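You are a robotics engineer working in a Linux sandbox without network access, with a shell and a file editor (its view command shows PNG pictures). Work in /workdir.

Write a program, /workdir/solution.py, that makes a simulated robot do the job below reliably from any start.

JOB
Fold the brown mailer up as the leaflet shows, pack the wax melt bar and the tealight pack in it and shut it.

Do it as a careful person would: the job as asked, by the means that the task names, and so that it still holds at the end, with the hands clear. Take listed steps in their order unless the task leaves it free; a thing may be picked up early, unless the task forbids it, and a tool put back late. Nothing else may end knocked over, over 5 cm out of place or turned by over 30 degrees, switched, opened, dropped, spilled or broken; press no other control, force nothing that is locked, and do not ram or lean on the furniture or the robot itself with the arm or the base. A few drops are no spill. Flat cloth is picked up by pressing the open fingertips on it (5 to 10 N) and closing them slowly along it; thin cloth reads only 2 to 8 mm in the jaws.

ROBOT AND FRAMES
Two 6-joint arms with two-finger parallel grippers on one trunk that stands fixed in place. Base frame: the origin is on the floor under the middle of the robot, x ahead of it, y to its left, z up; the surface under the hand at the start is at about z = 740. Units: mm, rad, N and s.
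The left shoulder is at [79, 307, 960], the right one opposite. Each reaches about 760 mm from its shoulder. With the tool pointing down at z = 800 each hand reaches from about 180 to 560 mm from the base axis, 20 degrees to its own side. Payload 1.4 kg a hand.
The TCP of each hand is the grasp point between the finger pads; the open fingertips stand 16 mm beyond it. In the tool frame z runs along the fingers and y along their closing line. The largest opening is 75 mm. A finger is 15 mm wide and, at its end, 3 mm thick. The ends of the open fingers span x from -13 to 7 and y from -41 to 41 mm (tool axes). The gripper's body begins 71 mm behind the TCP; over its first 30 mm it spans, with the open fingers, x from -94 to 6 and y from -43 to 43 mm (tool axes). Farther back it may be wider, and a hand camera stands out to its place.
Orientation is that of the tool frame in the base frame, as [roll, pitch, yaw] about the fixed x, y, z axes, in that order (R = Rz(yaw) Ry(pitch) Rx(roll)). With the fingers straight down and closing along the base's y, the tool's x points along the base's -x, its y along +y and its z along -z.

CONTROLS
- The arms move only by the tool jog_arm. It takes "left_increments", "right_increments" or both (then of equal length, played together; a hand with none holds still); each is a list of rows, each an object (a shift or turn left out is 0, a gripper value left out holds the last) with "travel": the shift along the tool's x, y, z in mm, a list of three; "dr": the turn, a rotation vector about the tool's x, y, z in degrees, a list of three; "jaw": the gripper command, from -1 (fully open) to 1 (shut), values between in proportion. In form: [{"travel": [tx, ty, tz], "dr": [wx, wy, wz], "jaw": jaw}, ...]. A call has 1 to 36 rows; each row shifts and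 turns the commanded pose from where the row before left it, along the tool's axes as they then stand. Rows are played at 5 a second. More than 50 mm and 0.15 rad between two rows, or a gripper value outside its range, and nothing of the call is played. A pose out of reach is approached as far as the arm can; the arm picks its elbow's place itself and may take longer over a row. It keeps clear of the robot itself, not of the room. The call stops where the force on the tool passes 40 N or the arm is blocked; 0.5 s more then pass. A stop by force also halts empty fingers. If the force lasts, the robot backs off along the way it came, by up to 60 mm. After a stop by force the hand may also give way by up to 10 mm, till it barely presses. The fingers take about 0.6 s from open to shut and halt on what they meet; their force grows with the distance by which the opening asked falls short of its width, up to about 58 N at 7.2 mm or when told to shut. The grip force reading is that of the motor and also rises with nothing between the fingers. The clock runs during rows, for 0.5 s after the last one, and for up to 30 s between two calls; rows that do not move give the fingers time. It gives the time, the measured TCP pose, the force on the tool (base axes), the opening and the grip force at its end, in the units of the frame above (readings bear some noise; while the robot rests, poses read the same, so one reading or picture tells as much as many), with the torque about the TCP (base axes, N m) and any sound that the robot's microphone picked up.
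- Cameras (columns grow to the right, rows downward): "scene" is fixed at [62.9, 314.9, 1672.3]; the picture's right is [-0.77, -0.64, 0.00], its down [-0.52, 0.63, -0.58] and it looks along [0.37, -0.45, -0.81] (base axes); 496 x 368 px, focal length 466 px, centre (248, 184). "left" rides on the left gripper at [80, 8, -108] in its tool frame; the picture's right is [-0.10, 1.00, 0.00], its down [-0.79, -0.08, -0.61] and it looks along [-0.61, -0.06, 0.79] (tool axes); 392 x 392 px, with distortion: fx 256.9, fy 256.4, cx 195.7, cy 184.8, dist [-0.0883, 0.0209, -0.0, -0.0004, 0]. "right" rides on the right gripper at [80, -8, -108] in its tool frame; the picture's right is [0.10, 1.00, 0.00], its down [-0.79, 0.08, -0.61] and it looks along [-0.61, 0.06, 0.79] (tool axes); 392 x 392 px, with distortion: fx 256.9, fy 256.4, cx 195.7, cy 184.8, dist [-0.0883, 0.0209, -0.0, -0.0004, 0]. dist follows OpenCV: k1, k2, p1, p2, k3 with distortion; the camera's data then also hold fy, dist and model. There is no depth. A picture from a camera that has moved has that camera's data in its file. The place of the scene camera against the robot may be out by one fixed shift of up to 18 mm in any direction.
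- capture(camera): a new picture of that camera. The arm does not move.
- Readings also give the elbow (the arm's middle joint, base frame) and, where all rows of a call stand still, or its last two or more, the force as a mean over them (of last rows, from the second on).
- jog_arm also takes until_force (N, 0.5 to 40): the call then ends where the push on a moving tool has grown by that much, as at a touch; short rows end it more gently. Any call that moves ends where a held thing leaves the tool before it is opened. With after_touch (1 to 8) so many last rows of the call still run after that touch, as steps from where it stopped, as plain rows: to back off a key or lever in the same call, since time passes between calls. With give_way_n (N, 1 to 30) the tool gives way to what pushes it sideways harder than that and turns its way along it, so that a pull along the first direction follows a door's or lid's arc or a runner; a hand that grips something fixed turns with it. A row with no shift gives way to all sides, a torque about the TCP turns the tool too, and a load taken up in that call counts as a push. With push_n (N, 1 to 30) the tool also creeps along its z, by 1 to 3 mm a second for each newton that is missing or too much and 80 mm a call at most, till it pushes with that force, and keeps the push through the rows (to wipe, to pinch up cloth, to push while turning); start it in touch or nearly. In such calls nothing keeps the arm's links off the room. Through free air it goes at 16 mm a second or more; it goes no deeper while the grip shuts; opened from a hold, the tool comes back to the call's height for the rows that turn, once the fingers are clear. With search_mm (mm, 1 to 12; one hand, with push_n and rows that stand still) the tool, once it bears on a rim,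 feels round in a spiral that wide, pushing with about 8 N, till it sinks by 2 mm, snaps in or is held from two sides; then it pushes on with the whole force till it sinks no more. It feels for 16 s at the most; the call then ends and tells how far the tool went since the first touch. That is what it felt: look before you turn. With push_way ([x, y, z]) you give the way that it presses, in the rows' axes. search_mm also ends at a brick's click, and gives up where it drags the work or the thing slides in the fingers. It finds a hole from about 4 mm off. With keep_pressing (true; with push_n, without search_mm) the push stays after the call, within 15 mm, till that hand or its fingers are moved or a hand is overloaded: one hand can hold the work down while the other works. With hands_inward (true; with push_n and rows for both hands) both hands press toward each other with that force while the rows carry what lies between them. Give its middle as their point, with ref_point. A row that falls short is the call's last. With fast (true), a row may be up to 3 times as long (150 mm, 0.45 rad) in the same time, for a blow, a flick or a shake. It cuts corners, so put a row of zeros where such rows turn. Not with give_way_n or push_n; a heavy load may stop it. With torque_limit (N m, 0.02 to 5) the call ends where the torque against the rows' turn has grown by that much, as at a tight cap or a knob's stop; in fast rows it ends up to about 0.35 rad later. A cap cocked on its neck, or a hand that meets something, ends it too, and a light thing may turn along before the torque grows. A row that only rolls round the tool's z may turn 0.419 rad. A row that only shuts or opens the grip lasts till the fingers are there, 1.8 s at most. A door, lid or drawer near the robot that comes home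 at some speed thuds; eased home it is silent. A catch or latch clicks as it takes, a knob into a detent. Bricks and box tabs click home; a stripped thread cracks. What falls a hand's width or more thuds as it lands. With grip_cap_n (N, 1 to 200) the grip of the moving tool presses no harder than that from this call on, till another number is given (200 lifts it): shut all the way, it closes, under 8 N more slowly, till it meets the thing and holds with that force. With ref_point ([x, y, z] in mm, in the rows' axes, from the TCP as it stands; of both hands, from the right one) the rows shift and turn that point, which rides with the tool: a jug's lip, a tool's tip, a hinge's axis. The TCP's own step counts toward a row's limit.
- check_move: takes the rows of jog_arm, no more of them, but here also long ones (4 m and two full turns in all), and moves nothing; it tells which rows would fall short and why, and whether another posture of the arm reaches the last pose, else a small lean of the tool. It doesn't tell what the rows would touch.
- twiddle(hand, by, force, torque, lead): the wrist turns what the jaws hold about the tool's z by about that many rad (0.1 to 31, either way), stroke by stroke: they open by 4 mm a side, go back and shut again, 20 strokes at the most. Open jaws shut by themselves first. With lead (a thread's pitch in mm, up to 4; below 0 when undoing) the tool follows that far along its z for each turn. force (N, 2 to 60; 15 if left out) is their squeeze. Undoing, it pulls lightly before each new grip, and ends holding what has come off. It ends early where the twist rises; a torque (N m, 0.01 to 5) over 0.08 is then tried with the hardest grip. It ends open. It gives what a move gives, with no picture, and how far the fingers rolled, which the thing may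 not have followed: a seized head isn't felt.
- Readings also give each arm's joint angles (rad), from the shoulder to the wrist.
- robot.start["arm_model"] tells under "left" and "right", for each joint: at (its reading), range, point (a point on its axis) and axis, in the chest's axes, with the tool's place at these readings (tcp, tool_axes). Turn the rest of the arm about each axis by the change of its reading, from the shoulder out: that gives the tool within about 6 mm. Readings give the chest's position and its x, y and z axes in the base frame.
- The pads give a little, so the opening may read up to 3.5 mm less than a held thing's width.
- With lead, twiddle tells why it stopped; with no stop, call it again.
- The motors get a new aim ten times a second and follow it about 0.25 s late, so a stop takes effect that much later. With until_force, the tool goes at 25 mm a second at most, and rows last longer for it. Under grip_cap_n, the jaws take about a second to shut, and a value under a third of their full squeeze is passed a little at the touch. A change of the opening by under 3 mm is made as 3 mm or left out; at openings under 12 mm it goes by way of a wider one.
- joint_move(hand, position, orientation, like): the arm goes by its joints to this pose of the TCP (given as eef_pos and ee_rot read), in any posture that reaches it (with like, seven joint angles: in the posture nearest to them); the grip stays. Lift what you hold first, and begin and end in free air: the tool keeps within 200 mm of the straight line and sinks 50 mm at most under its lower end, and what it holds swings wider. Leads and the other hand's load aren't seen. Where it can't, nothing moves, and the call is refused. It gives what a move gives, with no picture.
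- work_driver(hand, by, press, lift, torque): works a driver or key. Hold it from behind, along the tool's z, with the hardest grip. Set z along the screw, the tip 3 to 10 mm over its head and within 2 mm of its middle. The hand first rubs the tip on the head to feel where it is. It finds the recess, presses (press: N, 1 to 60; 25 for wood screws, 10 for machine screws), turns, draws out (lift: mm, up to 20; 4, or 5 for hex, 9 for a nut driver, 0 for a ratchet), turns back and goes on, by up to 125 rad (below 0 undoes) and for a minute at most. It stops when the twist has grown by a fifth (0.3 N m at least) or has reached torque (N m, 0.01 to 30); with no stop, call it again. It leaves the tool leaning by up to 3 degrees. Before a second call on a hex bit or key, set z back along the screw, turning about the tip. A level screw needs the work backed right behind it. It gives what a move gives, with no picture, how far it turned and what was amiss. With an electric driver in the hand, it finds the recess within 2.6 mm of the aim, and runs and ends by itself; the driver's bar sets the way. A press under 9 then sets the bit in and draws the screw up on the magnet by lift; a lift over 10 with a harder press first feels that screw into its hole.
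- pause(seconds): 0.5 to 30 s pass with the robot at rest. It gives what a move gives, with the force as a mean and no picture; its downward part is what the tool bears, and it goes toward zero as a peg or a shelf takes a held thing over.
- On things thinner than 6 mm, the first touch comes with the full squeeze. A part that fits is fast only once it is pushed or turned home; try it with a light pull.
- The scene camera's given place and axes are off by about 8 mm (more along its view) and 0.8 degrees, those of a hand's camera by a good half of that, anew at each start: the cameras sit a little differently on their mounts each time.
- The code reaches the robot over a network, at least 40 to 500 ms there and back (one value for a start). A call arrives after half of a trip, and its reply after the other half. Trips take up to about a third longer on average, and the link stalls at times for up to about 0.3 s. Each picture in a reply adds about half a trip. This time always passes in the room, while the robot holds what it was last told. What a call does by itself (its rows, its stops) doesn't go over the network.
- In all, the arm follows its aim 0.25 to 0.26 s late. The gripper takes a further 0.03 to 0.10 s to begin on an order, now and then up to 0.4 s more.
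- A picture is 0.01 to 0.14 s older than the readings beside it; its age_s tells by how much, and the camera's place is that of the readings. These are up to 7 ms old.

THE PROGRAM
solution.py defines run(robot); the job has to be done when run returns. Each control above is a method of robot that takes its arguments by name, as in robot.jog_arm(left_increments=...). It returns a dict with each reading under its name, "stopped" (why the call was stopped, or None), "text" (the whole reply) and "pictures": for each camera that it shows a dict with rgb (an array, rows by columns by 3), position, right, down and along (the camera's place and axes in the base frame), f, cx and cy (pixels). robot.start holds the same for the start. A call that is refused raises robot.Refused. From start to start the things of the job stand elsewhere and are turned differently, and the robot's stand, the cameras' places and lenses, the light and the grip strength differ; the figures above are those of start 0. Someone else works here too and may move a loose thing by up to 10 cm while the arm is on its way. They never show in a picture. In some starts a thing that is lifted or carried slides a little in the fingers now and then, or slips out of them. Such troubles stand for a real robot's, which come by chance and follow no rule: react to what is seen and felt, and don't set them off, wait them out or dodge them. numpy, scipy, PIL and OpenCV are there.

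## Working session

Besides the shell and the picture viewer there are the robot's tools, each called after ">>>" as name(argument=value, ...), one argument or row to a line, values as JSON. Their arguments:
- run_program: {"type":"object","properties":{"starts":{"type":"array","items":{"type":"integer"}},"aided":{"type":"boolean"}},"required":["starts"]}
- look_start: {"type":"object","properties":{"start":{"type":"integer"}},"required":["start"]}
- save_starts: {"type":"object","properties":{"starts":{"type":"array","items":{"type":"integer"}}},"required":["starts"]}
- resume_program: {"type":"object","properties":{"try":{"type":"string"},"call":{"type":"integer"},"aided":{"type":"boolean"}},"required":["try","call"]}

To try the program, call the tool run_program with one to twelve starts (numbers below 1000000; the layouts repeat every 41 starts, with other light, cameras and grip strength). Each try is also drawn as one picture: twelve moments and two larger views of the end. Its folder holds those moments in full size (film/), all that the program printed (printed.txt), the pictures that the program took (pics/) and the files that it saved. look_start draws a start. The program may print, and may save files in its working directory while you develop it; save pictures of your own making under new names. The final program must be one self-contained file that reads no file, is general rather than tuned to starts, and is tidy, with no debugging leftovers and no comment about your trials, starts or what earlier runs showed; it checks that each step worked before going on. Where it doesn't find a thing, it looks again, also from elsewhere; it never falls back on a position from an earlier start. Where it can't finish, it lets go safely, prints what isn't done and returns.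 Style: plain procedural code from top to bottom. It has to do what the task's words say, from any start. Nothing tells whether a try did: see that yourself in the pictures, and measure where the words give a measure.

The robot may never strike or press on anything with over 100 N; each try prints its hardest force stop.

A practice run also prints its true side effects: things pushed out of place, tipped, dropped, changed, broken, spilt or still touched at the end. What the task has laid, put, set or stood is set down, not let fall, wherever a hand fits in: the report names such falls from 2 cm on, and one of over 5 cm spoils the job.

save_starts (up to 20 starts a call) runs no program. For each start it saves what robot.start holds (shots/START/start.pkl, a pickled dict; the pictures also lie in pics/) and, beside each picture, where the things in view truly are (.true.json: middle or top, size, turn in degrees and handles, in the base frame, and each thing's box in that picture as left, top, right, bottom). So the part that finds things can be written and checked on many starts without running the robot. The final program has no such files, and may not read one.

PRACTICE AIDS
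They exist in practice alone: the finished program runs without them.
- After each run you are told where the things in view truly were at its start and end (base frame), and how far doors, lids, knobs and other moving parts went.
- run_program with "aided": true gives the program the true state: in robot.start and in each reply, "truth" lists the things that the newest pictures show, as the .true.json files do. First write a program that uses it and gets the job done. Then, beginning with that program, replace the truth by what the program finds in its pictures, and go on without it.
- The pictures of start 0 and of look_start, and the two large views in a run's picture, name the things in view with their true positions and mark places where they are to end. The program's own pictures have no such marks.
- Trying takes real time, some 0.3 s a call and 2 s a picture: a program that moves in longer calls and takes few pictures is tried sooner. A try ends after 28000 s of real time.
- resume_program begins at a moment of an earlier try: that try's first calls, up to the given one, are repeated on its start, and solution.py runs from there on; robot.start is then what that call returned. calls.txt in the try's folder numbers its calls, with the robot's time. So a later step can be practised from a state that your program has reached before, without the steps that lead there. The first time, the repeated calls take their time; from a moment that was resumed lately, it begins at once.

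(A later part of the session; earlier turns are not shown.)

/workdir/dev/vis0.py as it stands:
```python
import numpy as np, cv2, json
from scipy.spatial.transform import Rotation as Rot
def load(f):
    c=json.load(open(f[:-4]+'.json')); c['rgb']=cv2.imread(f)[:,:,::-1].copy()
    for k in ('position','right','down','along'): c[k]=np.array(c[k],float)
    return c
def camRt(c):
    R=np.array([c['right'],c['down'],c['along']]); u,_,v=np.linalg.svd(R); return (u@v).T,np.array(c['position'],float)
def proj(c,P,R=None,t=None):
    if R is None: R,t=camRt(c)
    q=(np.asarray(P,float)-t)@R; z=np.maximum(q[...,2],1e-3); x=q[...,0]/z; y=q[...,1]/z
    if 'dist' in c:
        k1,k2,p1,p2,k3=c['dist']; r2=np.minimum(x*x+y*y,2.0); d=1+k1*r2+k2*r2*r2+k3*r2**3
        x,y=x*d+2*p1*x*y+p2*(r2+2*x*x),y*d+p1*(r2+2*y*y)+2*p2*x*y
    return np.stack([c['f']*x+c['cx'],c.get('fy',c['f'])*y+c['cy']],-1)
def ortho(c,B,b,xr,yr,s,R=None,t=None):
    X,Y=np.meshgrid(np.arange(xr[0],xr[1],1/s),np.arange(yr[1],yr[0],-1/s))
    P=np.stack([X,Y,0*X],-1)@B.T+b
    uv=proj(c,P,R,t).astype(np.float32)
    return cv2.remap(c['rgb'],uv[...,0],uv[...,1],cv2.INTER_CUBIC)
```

View /workdir/v/m.png

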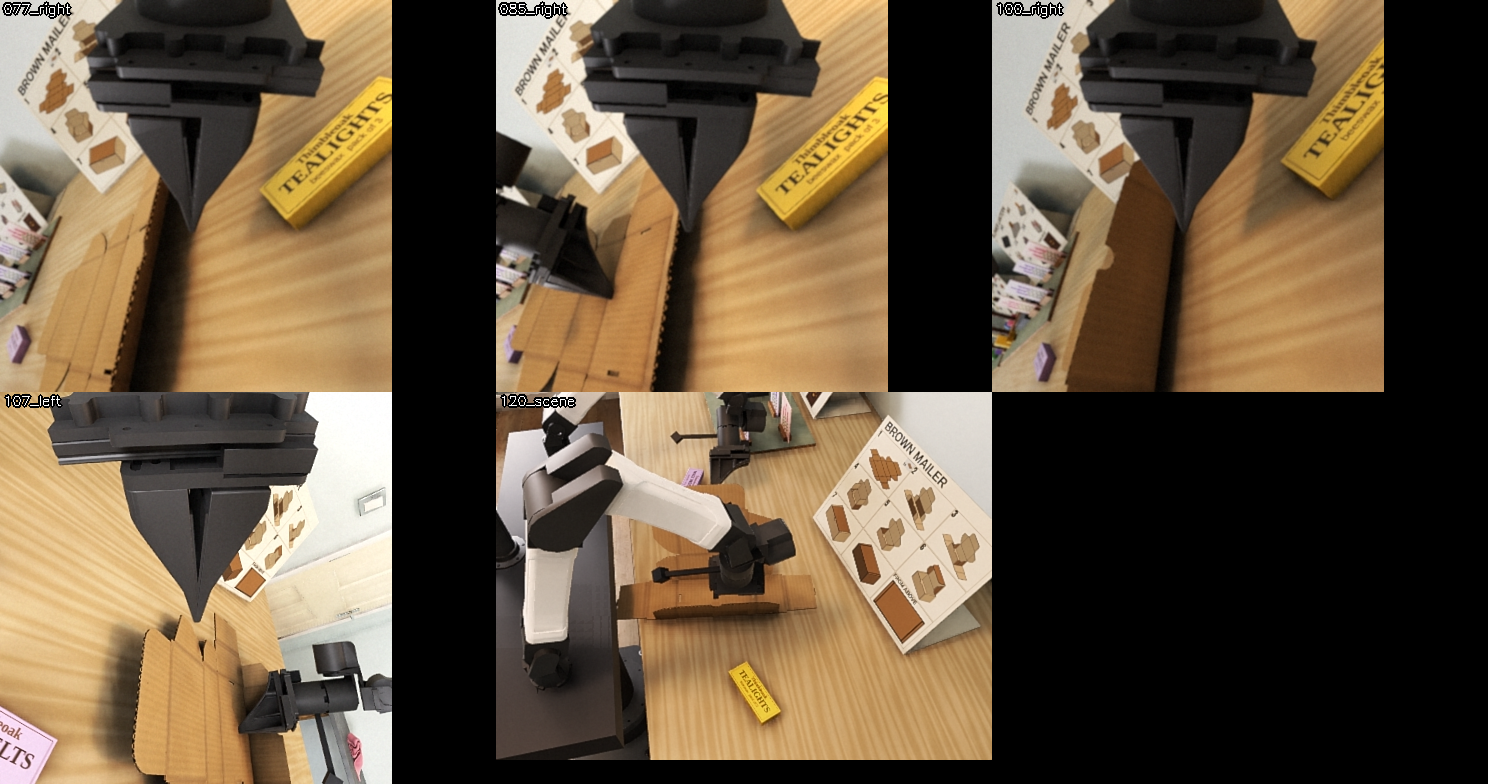

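```bash
cd /workdir/dev; P=../runs/036_start34; python3 - <<'E'
import cv2,json,numpy as np
from vis0 import *
P='../runs/036_start34/'
out=[]
for f in ('pics/072_scene.png','pics/120_scene.png'):
    c=load(P+f); im=c['rgb'][:,:,::-1].copy()
    im=cv2.resize(im[100:330,60:340],None,fx=2.4,fy=2.4,interpolation=cv2.INTER_CUBIC); out.append(im)
print(c['position'],c['along'])
R,t=camRt(c)
for u,v in ((137,250),(128,60),(152,330),(143,200)):
    d=R@np.array([(u-c['cx'])/c['f'],(v-c['cy'])/c['f'],1]); print([(z,(t+d*(z-t[2])/d[2])[:2].round()) for z in (0,600,740,860)])
cv2.imwrite('../v/m.png',np.hstack(out))
E
```

```text
[ 309.4 -714.4 1598.1] [ 0.1269  0.6058 -0.7854]
[(0, array([ 77., 286.])), (600, array([164., -89.])), (740, array([ 184., -177.])), (860, array([ 202., -252.]))]
[(0, array([ 102., 1498.])), (600, array([180., 668.])), (740, array([198., 474.])), (860, array([214., 308.]))]
[(0, array([108., -46.])), (600, array([ 184., -297.])), (740, array([ 201., -356.])), (860, array([ 216., -406.]))]
[(0, array([116., 525.])), (600, array([189.,  60.])), (740, array([206., -49.])), (860, array([ 220., -142.]))]
```

View /workdir/v/m.png

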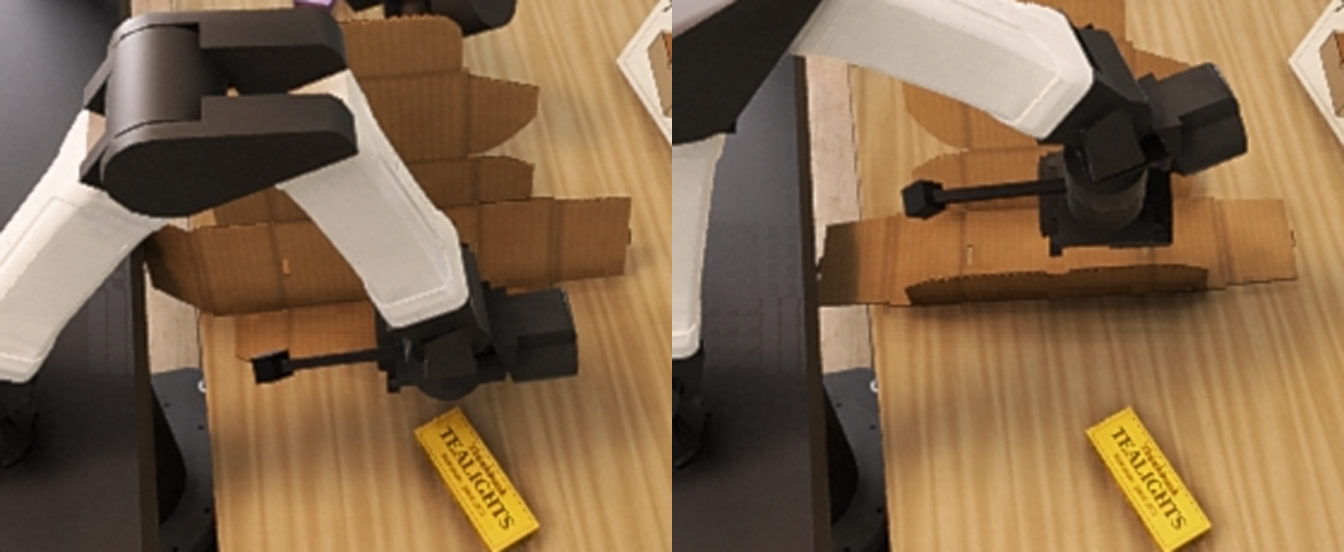

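```bash
cd /workdir/dev; ls -la; cat motion.py
```

```text
total 164
drwxr-xr-x 2 agent agent 4096 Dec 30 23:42 .
drwxr-xr-x 8 agent agent 4096 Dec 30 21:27 ..
-rwxr-xr-x 1 agent agent  518 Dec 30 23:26 b.sh
-rw-r--r-- 1 agent agent 2202 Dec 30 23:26 dbg.py
-rw-r--r-- 1 agent agent  837 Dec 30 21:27 e1.py
-rw-r--r-- 1 agent agent 1604 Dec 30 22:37 e10.py
-rw-r--r-- 1 agent agent 1475 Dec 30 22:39 e11.py
-rw-r--r-- 1 agent agent 1993 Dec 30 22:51 e12.py
-rw-r--r-- 1 agent agent 2337 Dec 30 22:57 e13.py
-rw-r--r-- 1 agent agent   81 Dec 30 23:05 e14.py
-rw-r--r-- 1 agent agent 1686 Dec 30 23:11 e15.py
-rw-r--r-- 1 agent agent 2271 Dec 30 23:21 e16.py
-rw-r--r-- 1 agent agent 2447 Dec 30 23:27 e17.py
-rw-r--r-- 1 agent agent  826 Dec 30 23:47 e18.py
-rw-r--r-- 1 agent agent 1055 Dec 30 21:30 e2.py
-rw-r--r-- 1 agent agent 1099 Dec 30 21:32 e3.py
-rw-r--r-- 1 agent agent  947 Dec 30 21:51 e4.py
-rw-r--r-- 1 agent agent 1458 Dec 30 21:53 e5.py
-rw-r--r-- 1 agent agent 1498 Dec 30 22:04 e6.py
-rw-r--r-- 1 agent agent 1549 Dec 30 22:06 e7.py
-rw-r--r-- 1 agent agent 2336 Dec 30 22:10 e8.py
-rw-r--r-- 1 agent agent 1438 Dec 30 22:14 e9.py
-rw-r--r-- 1 agent agent 1632 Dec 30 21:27 kin.py
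-rwxr-xr-x 1 agent agent  210 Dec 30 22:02 last.sh
-rw-r--r-- 1 agent agent 1636 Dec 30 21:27 lib0.py
-rw-r--r-- 1 agent agent 2253 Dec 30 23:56 main.py
-rw-r--r-- 1 agent agent  824 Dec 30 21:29 mont.py
-rw-r--r-- 1 agent agent 9382 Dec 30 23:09 motion.py
-rw-r--r-- 1 agent agent 1211 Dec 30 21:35 plot.py
-rw-r--r-- 1 agent agent 7533 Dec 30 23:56 steps.py
-rw-r--r-- 1 agent agent 7107 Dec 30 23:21 steps_old.py
-rw-r--r-- 1 agent agent  707 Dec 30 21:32 t1.py
-rw-r--r-- 1 agent agent  939 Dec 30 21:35 t2.py
-rw-r--r-- 1 agent agent 1090 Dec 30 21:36 t3.py
-rw-r--r-- 1 agent agent  862 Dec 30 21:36 t4.py
-rw-r--r-- 1 agent agent  643 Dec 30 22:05 t5.py
-rw-r--r-- 1 agent agent 1052 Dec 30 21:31 vis0.py
import numpy as np
import cv2
from types import SimpleNamespace
from scipy.spatial.transform import Rotation

# ---------------------------------------------------------------- geometry

SIDES = ("left", "right")
TABLE_Z = 740.0
EX, EY, EZ = np.eye(3)


def vec(*values):
    return np.array(values, float)


def unit(v):
    v = np.asarray(v, float)
    return v / np.linalg.norm(v)


def turn(rotvec):
    return cv2.Rodrigues(np.asarray(rotvec, float))[0]


def rotvec_of(matrix):
    return Rotation.from_matrix(matrix).as_rotvec()


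def about(axis, degrees):
    return turn(unit(axis) * np.radians(degrees))


def frame(rotation=np.eye(3), origin=(0, 0, 0)):
    result = np.eye(4)
    result[:3, :3], result[:3, 3] = rotation, origin
    return result


def apply(transform, points):
    return np.asarray(points, float) @ transform[:3, :3].T + transform[:3, 3]


def invert(transform):
    return frame(transform[:3, :3].T, -transform[:3, :3].T @ transform[:3, 3])


def blend(a, b, share):
    rotation = a[:3, :3] @ turn(share * rotvec_of(a[:3, :3].T @ b[:3, :3]))
    return frame(rotation, a[:3, 3] + share * (b[:3, 3] - a[:3, 3]))


def tool(point, along, edge):
    """Fingertip pose: fingers pointing `along`, their straight edge facing `edge`."""
    z = unit(along)
    x = unit(edge - z * (z @ edge))
    return frame(np.stack([x, np.cross(z, x), z], 1), point)


# ---------------------------------------------------------------- arms

JOINTS = [0, 1, 3, 4, 5, 6]
TIP = frame(origin=(0, 0, 16))
STIFFNESS = vec(80, 80, 80, 10, 10, 10)
LAG = np.radians([0.45, 0.95, 0.87, 0.85, 0.75, 0.65])
SAG = np.radians([0.0, -0.12, -0.05, -0.15, 0.0, 0.0])
ROW_MM, ROW_RAD = 46.0, 0.14

state = SimpleNamespace()


class Trouble(Exception):
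    """A step did not work and cannot be repeated."""


def set_up(robot):
    state.robot, state.reply, state.arms = robot, robot.start, {}
    chest = vec(*robot.start["chest position"])
    for side in SIDES:
        model = robot.start["arm_model"][side]
        home = frame(Rotation.from_matrix(np.array(model["tool_axes"]).T).as_matrix(), model["tcp"] + chest)
        arm = SimpleNamespace(
            at=np.array(model["at"])[JOINTS], limits=np.array(model["range"])[JOINTS],
            points=np.array(model["point"])[JOINTS] + chest,
            axes=np.array([unit(model["axis"][j]) for j in JOINTS]), home=home @ TIP,
            jaw=-1.0, error=np.eye(4), lean=np.zeros(6))
        state.arms[side] = arm
        arm.aim = read_tip(side)
        arm.goal = read_joints(side)


def forward(side, q):
    """Fingertip pose, Jacobian and joint places at the joint angles q."""
    arm = state.arms[side]
    rotation, shift = np.eye(3), np.zeros(3)
    points, axes = np.empty((6, 3)), np.empty((6, 3))
    for j in range(6):
        points[j], axes[j] = rotation @ arm.points[j] + shift, rotation @ arm.axes[j]
        rotation = rotation @ turn(arm.axes[j] * (q[j] - arm.at[j]))
        shift = points[j] - rotation @ arm.points[j]
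    pose = frame(rotation, shift) @ arm.home
    return pose, np.vstack([np.cross(axes, pose[:3, 3] - points).T, axes.T]), points


def inverse(side, pose, q, margin=0.035):
    """Joint angles for a fingertip pose; where it is out of reach the lean gives way, not the place."""
    low, high = state.arms[side].limits.T + [[margin], [-margin]]
    low = np.maximum(low, [-9, -9, 0.42, -9, -9, -9])
    weight = vec(1, 1, 1, 25, 25, 25)
    q = np.clip(q, low, high)
    for _ in range(60):
        now, jacobian, _ = forward(side, q)
        miss = np.r_[pose[:3, 3] - now[:3, 3], cv2.Rodrigues(pose[:3, :3] @ now[:3, :3].T)[0].ravel()]
        jacobian = jacobian * weight[:, None]
        for _ in range(3):
            step = np.linalg.solve(jacobian.T @ jacobian + 2.0 * np.eye(6), jacobian.T @ (miss * weight))
            stuck = ((q <= low) & (step < 0)) | ((q >= high) & (step > 0))
            if not stuck.any():
                break
            jacobian[:, stuck] = 0
        q = np.clip(q + step * min(1.0, 0.3 / (np.abs(step).max() + 1e-9)), low, high)
        if np.abs(step).max() < 1e-4:
            break
    return q, np.linalg.norm(miss[:3]), np.degrees(np.linalg.norm(miss[3:]))


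def read_tip(side):
    rotation = Rotation.from_euler("xyz", state.reply[side + "_ee_rot"]).as_matrix()
    return frame(rotation, state.reply[side + "_eef_pos"]) @ TIP


def read_joints(side):
    return inverse(side, read_tip(side), np.array(state.reply[side + "_joint angles"])[JOINTS], -0.05)[0]


def tip(side):
    """Where the fingertips are, with the measured error of this arm taken out."""
    return state.arms[side].error @ read_tip(side)


def goal(side):
    return state.arms[side].error @ forward(side, state.arms[side].goal)[0]


def jaw_for(opening):
    return float(np.clip(1 - opening / 37.5, -1, 1))


def way(pose, force=(0, 0, 0), opening=None):
    return SimpleNamespace(pose=pose, force=np.asarray(force, float), opening=opening)


def plan_rows(side, ways, counts):
    """Rows that lead through the waypoints; each joint is led by its friction and by the wanted force."""
    arm = state.arms[side]
    rows, q, start, force = [], arm.goal, goal(side), getattr(arm, "force", np.zeros(3))
    undo = invert(arm.error)
    for point, count in zip(ways, counts):
        for k in range(1, count + 1):
            new, _, _ = inverse(side, undo @ blend(start, point.pose, k / count), q)
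            arm.lean = np.clip(arm.lean + (new - q) / np.radians(0.12), -1, 1)
            q = new
            torque = forward(side, q)[1][:3].T @ (force + (point.force - force) * k / count) / 1000
            order = np.clip(q + LAG * arm.lean + SAG + torque / STIFFNESS, *(arm.limits.T + [[0.005], [-0.005]]))
            rows.append((forward(side, order)[0], point.opening))
        start, force = point.pose, point.force
    arm.goal, arm.force = q, force
    return rows


def play(rows, **options):
    """Send absolute fingertip aims, row by row, as increments; long rows are split."""
    increments = {side: [] for side in rows}
    for k in range(len(next(iter(rows.values())))):
        steps = {side: invert(state.arms[side].aim @ invert(TIP)) @ rows[side][k][0] @ invert(TIP) for side in rows}
        parts = max(int(np.ceil(max(np.linalg.norm(step[:3, 3]) / ROW_MM,
                                    np.linalg.norm(rotvec_of(step[:3, :3])) / ROW_RAD, 1e-9))) for step in steps.values())
        for side, step in steps.items():
            arm = state.arms[side]
            arm.aim, opening = rows[side][k]
            if opening is not None:
                arm.jaw = jaw_for(opening)
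            for part in range(parts):
                piece = invert(blend(np.eye(4), step, part / parts)) @ blend(np.eye(4), step, (part + 1) / parts)
                increments[side].append({"travel": piece[:3, 3].tolist(), "jaw": arm.jaw,
                                         "dr": np.degrees(rotvec_of(piece[:3, :3])).tolist()})
    total = len(next(iter(increments.values())))
    for first in range(0, total, 36):
        state.reply = state.robot.jog_arm(**{side + "_increments": part[first:first + 36]
                                             for side, part in increments.items()}, **options)
        fault = state.reply["stopped"] or next((line for line in state.reply["text"].splitlines() if "short" in line), None)
        if fault:
            print("STOP", fault)
            if STRICT: raise Trouble(fault)
            for side in rows:
                arm = state.arms[side]
                arm.aim, arm.goal, arm.force = read_tip(side), read_joints(side), np.zeros(3)
            return False
    return True


def move(speed=100, rest=0, options={}, **hands):
    """Move one or both hands through poses or waypoints at `speed` mm/s."""
    paths = {}
    for side, path in hands.items():
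        path = path if isinstance(path, list) else [path]
        paths[side] = [way(point) if isinstance(point, np.ndarray) else point for point in path]
    length = max(len(path) for path in paths.values())
    counts = np.ones(length, int)
    for side, path in paths.items():
        path += [path[-1]] * (length - len(path))
        poses = [goal(side)] + [point.pose for point in path]
        for k, (a, b) in enumerate(zip(poses, poses[1:])):
            span = max(np.linalg.norm(b[:3, 3] - a[:3, 3]), 200 * np.linalg.norm(rotvec_of(a[:3, :3].T @ b[:3, :3])))
            counts[k] = max(counts[k], int(np.ceil(span / (speed / 5) - 0.2)))
    rows = {side: plan_rows(side, path, counts) for side, path in paths.items()}
    return play({side: part + [part[-1]] * rest for side, part in rows.items()}, **options)


def felt(side):
    """Force of the fingertips on the work, from the give of the joints."""
    arm = state.arms[side]
    q = read_joints(side)
    order = inverse(side, arm.aim, q, -0.05)[0]
    torque = STIFFNESS * (order - q - SAG)
    doubt = STIFFNESS * LAG
    jacobian = forward(side, q)[1][:3].T / 1000
    return np.linalg.lstsq(jacobian / doubt[:, None], torque / doubt, rcond=None)[0]


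def touch(side, pose, depth=5.0, height=12.0):
    """Set the fingertips down near `pose` and stay where they landed."""
    move(speed=120, **{side: frame(origin=(0, 0, height)) @ pose})
    move(speed=35, rest=1, **{side: frame(origin=(0, 0, -depth)) @ pose})
    state.arms[side].goal = read_joints(side)
    return tip(side)
```

```bash
cd /workdir/dev; cat steps.py; cat main.py; cat dbg.py; cat b.sh; cat last.sh; cat mont.py
```

```text
# ---------------------------------------------------------------- the mailer's own frame

HALF_DEPTH, WALL, LID, FLAP = 51.5, 63.0, 99.6, 58.0


def sind(degrees):
    return np.sin(np.radians(degrees))


def cosd(degrees):
    return np.cos(np.radians(degrees))


def place(point, along, edge, force=(0, 0, 0), opening=None):
    """A waypoint given in the mailer's frame, mirrored along x for the other hand."""
    flip = vec(state.mirror, 1, 1)
    pose = state.box @ tool(flip * point, flip * along, flip * edge)
    return way(pose, state.box[:3, :3] @ (flip * force), opening)


def where(side):
    """The fingertips in the mailer's (mirrored) frame."""
    return apply(invert(state.box), tip(side)[:3, 3]) * vec(state.mirror, 1, 1)


def slope(degrees, end=-1):
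    """Direction up a wall that stands at this angle; end is -1 at the front and +1 at the back."""
    return vec(0, end * cosd(degrees), sind(degrees))


def on_wall(x, degrees, radius, end=-1):
    return vec(x, end * HALF_DEPTH, 1.5) + radius * slope(degrees, end)


def hold_down(side, point, along, edge, force=24):
    move(speed=160, **{side: place(point + vec(0, 0, 3) - 70 * unit(along), along, edge, opening=0)})
    landed = touch(side, place(point + vec(0, 0, 3), along, edge).pose)
    move(rest=1, **{side: way(landed, (0, 0, -force))})


def back_off(side, distance, opening=None):
    """Let the push die away, then draw the hand back along its fingers."""
    pose = goal(side)
    move(speed=140, **{side: [way(pose, opening=opening), way(pose, opening=opening), pose @ frame(origin=(0, 0, -distance))]})



def flat_pose(x, y, degrees):
    return frame(about(EZ, degrees), (x, y, TABLE_Z))


def heading(pose):
    return np.degrees(np.arctan2(pose[1, 0], pose[0, 0]))


def slide_blank(target):
    """One stroke: both hands press on the flat blank and slide it toward `target`."""
    middle = vec(0, 60, 0)
    swing = (heading(target) - heading(state.box) + 180) % 360 - 180
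    swing = swing / np.ceil(abs(swing) / 55 + 1e-6)

    def pose(share):
        centre = (1 - share) * apply(state.box, middle) + share * apply(target, middle)
        return flat_pose(*centre[:2], heading(state.box) + share * swing) @ frame(origin=-middle)

    spots = np.array([(x, y, 3) for x in range(-190, 191, 10) for y in range(-90, 251, 10) if abs(x) <= 55 or abs(y) <= 30], float)
    grips, leans = {}, {}
    for side, sign in zip(SIDES, (1, -1)):
        wish = vec(min(apply(pose(0.5), middle)[0], 430), apply(pose(0.5), middle)[1] + sign * 110, TABLE_Z)
        grips[side] = spots[np.argmin(np.linalg.norm(apply(pose(0.5), spots) - wish, axis=1))]
        leans[side] = vec(0.25, -0.25 * sign, -1)

    def hand(side, share, height=0, force=(0, 0, 0)):
        return way(tool(apply(pose(share), grips[side]) + height * EZ, leans[side], -EX), force, 0)

    move(speed=200, **{side: [hand(side, 0, 70), hand(side, 0, 12)] for side in SIDES})
    move(speed=35, rest=1, **{side: hand(side, 0, -4) for side in SIDES})
    landed = {side: tip(side)[:3, 3] - apply(pose(0), grips[side]) for side in SIDES}
    for side in SIDES:
        grips[side] = grips[side] + pose(0)[:3, :3].T @ landed[side]
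    paths = {}
    for side in SIDES:
        paths[side] = [hand(side, 0, 0, -PRESS * EZ)]
        for share in np.linspace(0.1, 1, 10):
            along = unit(apply(pose(share), grips[side]) - apply(pose(share - 0.1), grips[side]))
            paths[side].append(hand(side, share, 0, PRESS * (0.4 * along - EZ)))
    move(speed=70, rest=1, **paths)
    for side in SIDES:
        state.arms[side].goal = read_joints(side)
    move(speed=200, **{side: [goal(side), frame(origin=(0, 0, 70)) @ goal(side)] for side in SIDES})
    return pose(1)

PRESS = 6


def lift_lid_edge(side, push, top):
    """Push on the tuck flap's edge with one open finger and carry it up by friction."""
    gap, lean = 60, 8
    lengths = vec(WALL, LID, FLAP)

    def finger(y, z, degrees, force=(0, 0, 0)):
        return place(vec(0, y, z) + gap / 2 * slope(degrees), -slope(90 - degrees, 1), -EX, force, gap)

    def contact():
        return (where(side) - gap / 2 * slope(lean))[1:]

    edge = HALF_DEPTH + lengths.sum()
    move(speed=160, **{side: [finger(edge + 12, max(contact()[1], 40), lean), finger(edge + 11, 20, lean)]})
    touch(side, finger(edge + 10, 0, lean).pose, depth=4)
    y, z = contact()
    move(speed=20, rest=1, **{side: [finger(y, z, lean, (0, -force, -3)) for force in np.linspace(0, 8, 5)]})
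    move(speed=20, **{side: finger(contact()[0], z, lean, (0, -push, -2))})
    y, path = contact()[0] - lengths.sum(), []
    for root in np.arange(1.5, top + 0.1, 1.5):
        bends = np.cumsum([root, 1.15 * root, 0.4 * min(root, 16)])
        force = -push * slope(bends[2], 1) + (0.8 + root / 12) * slope(bends[2] + 90, 1)
        point = vec(y + lengths @ cosd(bends), z + lengths @ sind(bends))
        path.append(finger(*point, lean + bends[2], force))
    move(speed=60, rest=top // 3, **{side: path})
    say('lifted')
    move(speed=150, **{side: finger(*point + vec(32, 0), lean + bends[2])})


def scoop(radius, degrees, end, force=0.0, elevation=35):
    """Closed fingers that come from behind the lid, at a place measured from the front or back crease."""
    point = vec(0, end * HALF_DEPTH, 1.5) + radius * slope(degrees, 1)
    return place(point, -slope(elevation, 1), -EX, force * slope(degrees + 90, 1), 0)


def reach_under_lid(side):
    move(speed=140, **{side: [scoop(260, 22, 1), scoop(250, 8, 1), scoop(240, 0.5, 1)]})
    move(speed=50, **{side: scoop(208, 0.5, 1)})


def start_front_crease(side, holder):
    """With the front wall held on the table, swing the rest of the blank up about the front crease."""
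    hold_down(holder, vec(0, -78, 0), -slope(50), -EX, 16)
    reach_under_lid(side)
    move(speed=110, **{side: [scoop(300, 10, -1, 1), scoop(290, 22, -1, 1), scoop(270, 33, -1, 1), scoop(200, 48, -1, 1),
                              scoop(130, 58, -1, 1.5), scoop(82, 64, -1, 2.5)]})
    say('in')
    move(speed=60, rest=8, **{side: scoop(80, 80, -1, 3)})
    say('up'); cap('scene')
    move(speed=110, **{side: [scoop(90, 55, -1), scoop(150, 35, -1), scoop(300, 15, -1), scoop(380, 14, -1)]})
    say('left')
    move(speed=30, **{holder: [way(goal(holder)), place(on_wall(0, 50, 30) + vec(0, 0, 4), -slope(60), -EX)]})
    move(speed=120, **{holder: [place(vec(0, -85, 85), -slope(60), -EX), place(vec(0, -150, 70), -slope(45), -EX)]})


def bend_wall(side, end, start, peak, hold=8):
    """Push the front or back wall over from outside and keep it there while the crease sets."""
    def finger(degrees, force=0.0):
        point = on_wall(0, degrees, 47, end) - 5 * slope(degrees + 90, end)
        return place(point, -slope(38, end), -EX, force * slope(degrees + 90, end), 0)

    force = peak / 25
    move(speed=70, **{side: [finger(a, force * a / peak) for a in np.linspace(start, peak, 8)]})
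    for _ in range(2):
        behind = (goal(side) - tip(side))[:3, 3] @ state.box[:3, :3] @ slope(peak + 90, end)
        say('behind %.1f' % behind)
        force += np.clip(0.25 * behind, -3, 3)
        move(rest=int(hold * 2), **{side: finger(peak, force)})
    say('peak')
    move(speed=80, **{side: [finger(a) for a in np.linspace(peak - 10, 45, 6)]})
    say('rest')


def front_pinch(degrees, radius, x=0, lean=0, force=(0, 0, 0), opening=None):
    along = -cosd(lean) * slope(degrees) + sind(lean) * EX
    return place(on_wall(x, degrees, radius), along, -EX, force, opening)
def s_drag():
    look(); w,t=SEEN['wax melt bar'],SEEN['tealight pack']
    target=flat_pose(np.clip((w['centre'][0]+t['centre'][0])/2,360,430),(w['centre'][1]+t['centre'][1])/2-75,5)
    for k in range(5):
        if abs(heading(state.box))<10 and np.linalg.norm(state.box[:2,3]-target[:2,3])<20: break
        p=slide_blank(target); cap('left'); look()
def s_lift():
    move(speed=160,right=place(vec(0,-40,90),-slope(56),-EX,opening=0),left=place(vec(0,255,100),-slope(82,1),-EX,opening=60))
    hold_down('right',vec(0,-6,0),-slope(56),-EX,16); cap('left'); look()
    for k in range(3):
        lift_lid_edge('left',5,9)
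        lift_lid_edge('left',7.5,21); say('set')
        if SEEN['back wall']['now']+SEEN['lid']['now']>3: break
    back_off('right',40)
def s_crease():
    start_front_crease('left','right'); cap('right'); look(); say('crease')
def s_front():
    move(speed=160,left=[place(vec(0,330,200),-slope(50,1),-EX),place(vec(0,70,170),-slope(75,1),-EX)])
    hold_down('left',vec(0,30,0),-slope(75,1),-EX,16); cap('right'); look()
    move(speed=100,right=[place(vec(0,-135,20),-slope(38),-EX,opening=0),place(vec(0,-100,8),-slope(38),-EX)])
    bend_wall('right',-1,25,105)
    state.kappa=SEEN['front wall']['now']/105; print('kappa',state.kappa)
    bend_wall('right',-1,55,min(133,86/state.kappa))
    back_off('left',150); back_off('right',50)
def s_back():
    cap('right'); look()
    move(speed=160,right=[place(vec(0,-110,130),-slope(55),-EX),place(vec(0,-45,100),-slope(66),-EX)],left=[place(vec(0,250,230),-slope(50,1),-EX),place(vec(0,330,150),-slope(35,1),-EX)])
    hold_down('right',vec(0,-10,0),-slope(66),-EX,16); cap('left'); look(); say('held')
    reach_under_lid('left')
    move(speed=100,left=[scoop(203,a,1,1) for a in (12,24,36,48)]+[scoop(150,58,1,1.5),scoop(90,64,1,2),scoop(76,32,1),scoop(50,50,1,1.5)]); say('low')
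    bend_wall('left',1,60,min(133,86/state.kappa))
    move(speed=120,left=[scoop(90,25,1),scoop(230,15,1)]); back_off('right',110); cap('scene'); say('back')
STEPS=[s_drag,s_lift,s_crease,s_front,s_back]
def run(robot):
    name=begin(robot); names=[s.__name__[2:] for s in STEPS]
    for s in STEPS[names.index(name) if name else 0:]:
        mark(s.__name__[2:]); s()
    mark('end')

# ---- development helpers
import pickle, time, base64
np.set_printoptions(precision=1,suppress=True,linewidth=200)
STRICT=True
RESUME=None
class Counter:
    def __init__(s,robot,n): s.robot,s.n,s.start,s.Refused=robot,n,robot.start,robot.Refused
    def __getattr__(s,name):
        def call(**k):
            r=getattr(s.robot,name)(**k); s.n+=1
            for t in r.get('truth',[]): SEEN[t['name'].replace('brown mailer ','')]=dict(t,call=s.n)
            return r
        return call
SEEN={}; MARKS={}
def begin(robot):
    if RESUME is None:
        set_up(robot); state.robot=Counter(robot,0); state.mirror=1
        for t in robot.start.get('truth',[]): SEEN[t['name'].replace('brown mailer ','')]=dict(t,call=0)
        return None
    name,n,saved,seen=pickle.loads(base64.b64decode(RESUME))
    state.__dict__.update(saved); state.robot=Counter(robot,n); SEEN.update(seen)
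    return name
def mark(name):
    saved={k:v for k,v in state.__dict__.items() if k!='robot'}
    saved['reply']={k:v for k,v in state.reply.items() if k not in('pictures','truth')}
    MARKS[name]=pickle.dumps((name,state.robot.n,saved,SEEN)); pickle.dump(MARKS,open('marks.pkl','wb'))
def truth():
    return {k:t for k,t in SEEN.items() if t['call']==state.robot.n} or SEEN
def true_box():
    t=SEEN['brown mailer']; return frame(about(EZ,t['yaw']),[t['centre'][0],t['centre'][1],740.])
def angles():
    ab=lambda n:''.join(w[0] for w in n.replace('wall top','top').split())
    return ' '.join(f"{ab(n)}={t['now']:.0f}"+('' if t['call']==state.robot.n else '?') for n,t in sorted(SEEN.items()) if 'now' in t and abs(t['now'])>0.7)
def pose_text():
    m=SEEN['brown mailer']; return '[%.0f %.0f %.0f y%.0f t%.0f]'%(*m['centre'],m['yaw'],m['tilt'])+('' if m['call']==state.robot.n else '?')
def say(tag): print(tag,pose_text(),angles())
def show(side,tag=''):
    B=state.box; t=invert(B)@tip(side); g=invert(B)@goal(side)
    print(f"{tag} {side[0]} goal",g[:3,3],'err',t[:3,3]-g[:3,3],'felt',B[:3,:3].T@felt(side),pose_text(),angles())
def cap(c):
    return state.robot.capture(camera=c)['pictures'][c]
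def look():
    state.box=true_box(); state.angles={n:t['now'] for n,t in SEEN.items() if 'now' in t}
#!/bin/bash
# usage: b.sh [-r run mark] files...
cd /workdir/dev
if [ "$1" = -r ]; then R=$(ls -d ../runs/$2*); M=$3; shift 3; cat "$@" > ../solution.py
python3 - $R $M <<'P'
import sys,pickle,base64,os,types
m=pickle.load(open(sys.argv[1]+'/marks.pkl','rb'))
if sys.argv[2] not in m: print('marks:',list(m)); sys.exit()
b=m[sys.argv[2]]; open('../solution.py','a').write('\nRESUME=%r\n'%base64.b64encode(b))
print('resume',os.path.basename(sys.argv[1]),'call',pickle.loads(b)[1])
P
else cat "$@" > ../solution.py; fi
#!/bin/bash
# usage: last.sh [cols] [scale] [n-th last]
cd /workdir/dev; R=$(ls -d ../runs/*/ | tail -${3:-1} | head -1); P=$R/pics
python3 mont.py ../v/m.png ${1:-4} ${2:-1} rot $(ls $P/*.png | grep -v /000_)
import sys, cv2, numpy as np, glob, os
# usage: mont.py out cols scale [rot] files...
out=sys.argv[1]; cols=int(sys.argv[2]); sc=float(sys.argv[3]); fs=sys.argv[4:]
rot=False
if fs[0]=='rot': rot=True; fs=fs[1:]
ims=[]
for f in fs:
    im=cv2.imread(f)
    if rot and ('left' in f or 'right' in f): im=im[::-1,::-1].copy()
    im=cv2.resize(im,None,fx=sc,fy=sc,interpolation=cv2.INTER_CUBIC if sc>1 else cv2.INTER_AREA)
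    cv2.putText(im,os.path.basename(f)[:-4],(3,13),0,0.45,(0,0,0),3);cv2.putText(im,os.path.basename(f)[:-4],(3,13),0,0.45,(255,255,255),1)
    ims.append(im)
h=max(i.shape[0] for i in ims);w=max(i.shape[1] for i in ims)
rows=(len(ims)+cols-1)//cols
M=np.zeros((h*rows,w*cols,3),np.uint8)
for k,im in enumerate(ims): M[k//cols*h:k//cols*h+im.shape[0],k%cols*w:k%cols*w+im.shape[1]]=im
cv2.imwrite(out,M)
```

```bash
cd /workdir; ls; ls v | head -50; ls runs | tail -10; cat start0/pics/000_scene.true.json 2>/dev/null | head -c 3000; ls shots/0 shots/0/pics
```

```text
dev
pics
runs
shots
solution.py
start0
v
m.png
m2.png
s0.png
029_start9
030_start9
031_start9
032_start9
033_start34
033_start35
033_start9
034_start34
035_start34
036_start34
shots/0:
pics
start.pkl

shots/0/pics:
000_left.json
000_left.png
000_left.true.json
000_right.json
000_right.png
000_right.true.json
000_scene.json
000_scene.png
000_scene.true.json
```

View /workdir/start0/pics/000_scene.png

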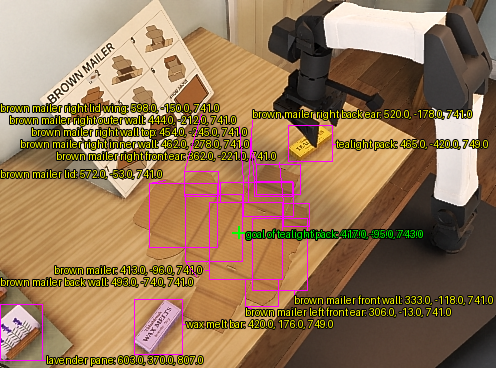

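```bash
cd /workdir; ls runs/036_start34 runs/036_start34/film runs/036_start34/pics; cat runs/036_start34/printed.txt | tail -40; python3 -c "
import json;d=json.load(open('shots/0/pics/000_scene.true.json'))
for t in d['things']: print(t)
" | cut -c1-600
```

```text
runs/036_start34:
calls.txt
film
film.png
marks.pkl
pics
printed.txt
solution.py

runs/036_start34/film:
00_0s.png
01_18s.png
02_28s.png
03_46s.png
04_65s.png
05_80s.png
06_98s.png
07_109s.png
08_130s.png
09_158s.png
10_179s.png
11_191s.png

runs/036_start34/pics:
034_left.json
034_left.png
041_left.json
041_left.png
072_scene.json
072_scene.png
077_right.json
077_right.png
085_right.json
085_right.png
100_right.json
100_right.png
107_left.json
107_left.png
120_scene.json
120_scene.png
lifted [368 -122 741 y-6 t0] 
lifted [368 -122 741 y-6 t0] bw=27 l=13 tf=4
set [368 -122 741 y-6 t0] bw=6 l=-2 tf=1
in [365 -149 789 y-5 t66] bw=11 fw=66 row=2 tf=1?
up [364 -160 792 y-5 t79] bw=11 fw=79 row=2 tf=1?
left [364 -158 792 y-5 t77] bw=11 fw=77 liw=-16 lt=-18 row=1 tf=1?
crease [374 -117 751 y-8 t10] bw=10? fw=33 liw=-16? low=3 lt=-5 tf=1
behind -2.7 [374 -118 741 y-8 t0] bw=10 fw=103 lfe=-1 liw=-16? low=3 lt=-4 tf=1?
behind -3.1 [374 -118 741 y-8 t0] bw=10 fw=104 lfe=-1 liw=-16? low=3 lt=-4 tf=1?
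peak [374 -118 741 y-8 t0] bw=10 fw=104 lfe=-1 liw=-16? low=3 lt=-4 tf=1?
rest [374 -118 741 y-8 t0] bw=10 fw=60 liw=-16? low=3 lt=-4 tf=1?
kappa 0.5704761904761905
behind -4.6 [374 -117 741 y-8 t0] bw=10 fw=133 lfe=-3 liw=-16? low=2 lt=-4 tf=1?
behind -5.0 [374 -117 741 y-8 t0] bw=10 fw=133 lfe=-3 liw=-16? low=2 lt=-4 tf=1?
peak [374 -117 741 y-8 t0] bw=10 fw=134 lfe=-3 liw=-16? low=2 lt=-4 tf=1?
rest [374 -117 741 y-8 t0] bw=10 fw=79 lfe=-1 liw=-16? low=2 lt=-4 tf=1?
held [374 -118 741 y-8 t0] bw=10 fw=78 lfe=-1 liw=-4? low=2 lt=-4 tf=1
low [374 -118 741 y-8 t0] bw=55 fw=78 lfe=-1 liw=-4? low=2 lt=-4? l=4 tf=1
behind 1.9 [374 -118 741 y-8 t0] bw=117 fw=78 lbe=-1 lfe=-1 liw=-4? low=2 lt=-4? l=-2
behind 1.2 [374 -118 741 y-8 t0] bw=118 fw=78 lbe=-2 lfe=-1 liw=-4? low=2 lt=-4? l=-4
peak [374 -118 741 y-8 t0] bw=119 fw=78 lbe=-2 lfe=-1 liw=-4? low=2 lt=-4? l=-5
rest [374 -118 741 y-8 t0] bw=65 fw=78 lbe=-1 lfe=-1 liw=-4? low=2 lt=-4?
back [374 -118 742 y-8 t0] bw=65 fw=78 lbe=-1 lfe=-1 liw=-4? low=2 lt=-4?
{'name': 'brown mailer', 'centre': [413.0, -96.0, 741.0], 'size': [176.0, 103.0, 3.0], 'yaw': -75.0, 'tilt': 0, 'foot_top_z': [740.0, 743.0], 'box': [209, 202, 282, 279]}
{'name': 'wax melt bar', 'centre': [420.0, 176.0, 749.0], 'size': [100.0, 42.0, 18.0], 'yaw': -83.0, 'tilt': 0, 'foot_top_z': [740.0, 758.0], 'box': [134, 299, 182, 354]}
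{'name': 'brown mailer inside', 'top': [417.0, -95.0, 743.0], 'size': [132.0, 76.0], 'yaw': -75.0}
{'name': 'tealight pack', 'centre': [465.0, -420.0, 749.0], 'size': [120.0, 42.0, 19.0], 'yaw': -99.0, 'tilt': 0, 'foot_top_z': [740.0, 759.0], 'box': [288, 125, 332, 161]}
{'name': 'brown mailer right front ear', 'centre': [362.0, -221.0, 741.0], 'handles': [[371.0, -236.0, 741.0]], 'moves': 'turns', 'axis': [-0.97, -0.26, 0.0], 'pivot': [354.0, -200.0, 741.0], 'now': -0.0, 'shut_open': [90.0, 0.0], 'box': [283, 203, 309, 226]}
{'name': 'brown mailer right inner wall', 'centre': [462.0, -278.0, 741.0], 'handles': [[468.0, -301.0, 741.0]], 'moves': 'turns', 'axis': [-0.97, -0.26, 0.0], 'pivot': [454.0, -249.0, 741.0], 'now': -0.0, 'shut_open': [90.0, 0.0], 'box': [256, 164, 300, 194]}
{'name': 'brown mailer right wall top', 'centre': [454.0, -245.0, 741.0], 'moves': 'turns', 'axis': [-0.97, -0.26, 0.0], 'pivot': [453.0, -242.0, 741.0], 'now': -0.0, 'shut_open': [90.0, 0.0], 'box': [254, 181, 292, 196]}
{'name': 'brown mailer right outer wall', 'centre': [444.0, -212.0, 741.0], 'moves': 'turns', 'axis': [-0.97, -0.26, 0.0], 'pivot': [436.0, -181.0, 741.0], 'now': -0.0, 'shut_open': [90.0, 0.0], 'box': [243, 182, 293, 216]}
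{'name': 'brown mailer right back ear', 'centre': [520.0, -178.0, 741.0], 'handles': [[521.0, -196.0, 741.0]], 'moves': 'turns', 'axis': [-0.97, -0.26, 0.0], 'pivot': [516.0, -156.0, 741.0], 'now': 0.0, 'shut_open': [90.0, 0.0], 'box': [220, 182, 248, 202]}
{'name': 'brown mailer front wall', 'centre': [333.0, -118.0, 741.0], 'moves': 'turns', 'axis': [-0.26, 0.97, 0.0], 'pivot': [363.0, -109.0, 741.0], 'now': 0.0, 'shut_open': [90.0, 0.0], 'box': [252, 218, 307, 290]}
{'name': 'brown mailer back wall', 'centre': [493.0, -74.0, 741.0], 'moves': 'turns', 'axis': [0.26, -0.97, 0.0], 'pivot': [463.0, -82.0, 741.0], 'now': -0.0, 'shut_open': [90.0, 0.0], 'box': [185, 194, 242, 261]}
{'name': 'lavender pane', 'centre': [603.0, 370.0, 807.0], 'size': [87.0, 3.0, 112.0], 'yaw': -90.0, 'tilt': 0, 'foot_top_z': [751.0, 863.0], 'box': [0, 304, 42, 360]}
{'name': 'brown mailer right lid wing', 'centre': [598.0, -150.0, 741.0], 'handles': [[613.0, -169.0, 741.0]], 'moves': 'turns', 'axis': [-0.97, -0.26, 0.0], 'pivot': [590.0, -128.0, 741.0], 'now': 0.0, 'shut_open': [90.0, 0.0], 'box': [184, 171, 218, 196]}
{'name': 'heather pane', 'centre': [603.0, 495.0, 807.0], 'size': [87.0, 3.0, 112.0], 'yaw': -90.0, 'tilt': 0, 'foot_top_z': [751.0, 863.0]}
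{'name': 'brown mailer left front ear', 'centre': [306.0, -13.0, 741.0], 'handles': [[306.0, 4.0, 741.0]], 'moves': 'turns', 'axis': [0.97, 0.26, 0.0], 'pivot': [310.0, -36.0, 741.0], 'now': -0.0, 'shut_open': [90.0, 0.0], 'box': [245, 279, 278, 306]}
{'name': 'brown mailer lid', 'centre': [572.0, -53.0, 741.0], 'moves': 'turns', 'axis': [0.26, -0.97, 0.0], 'pivot': [524.0, -66.0, 741.0], 'now': -0.0, 'shut_open': [90.0, 0.0], 'box': [149, 183, 217, 247]}
```

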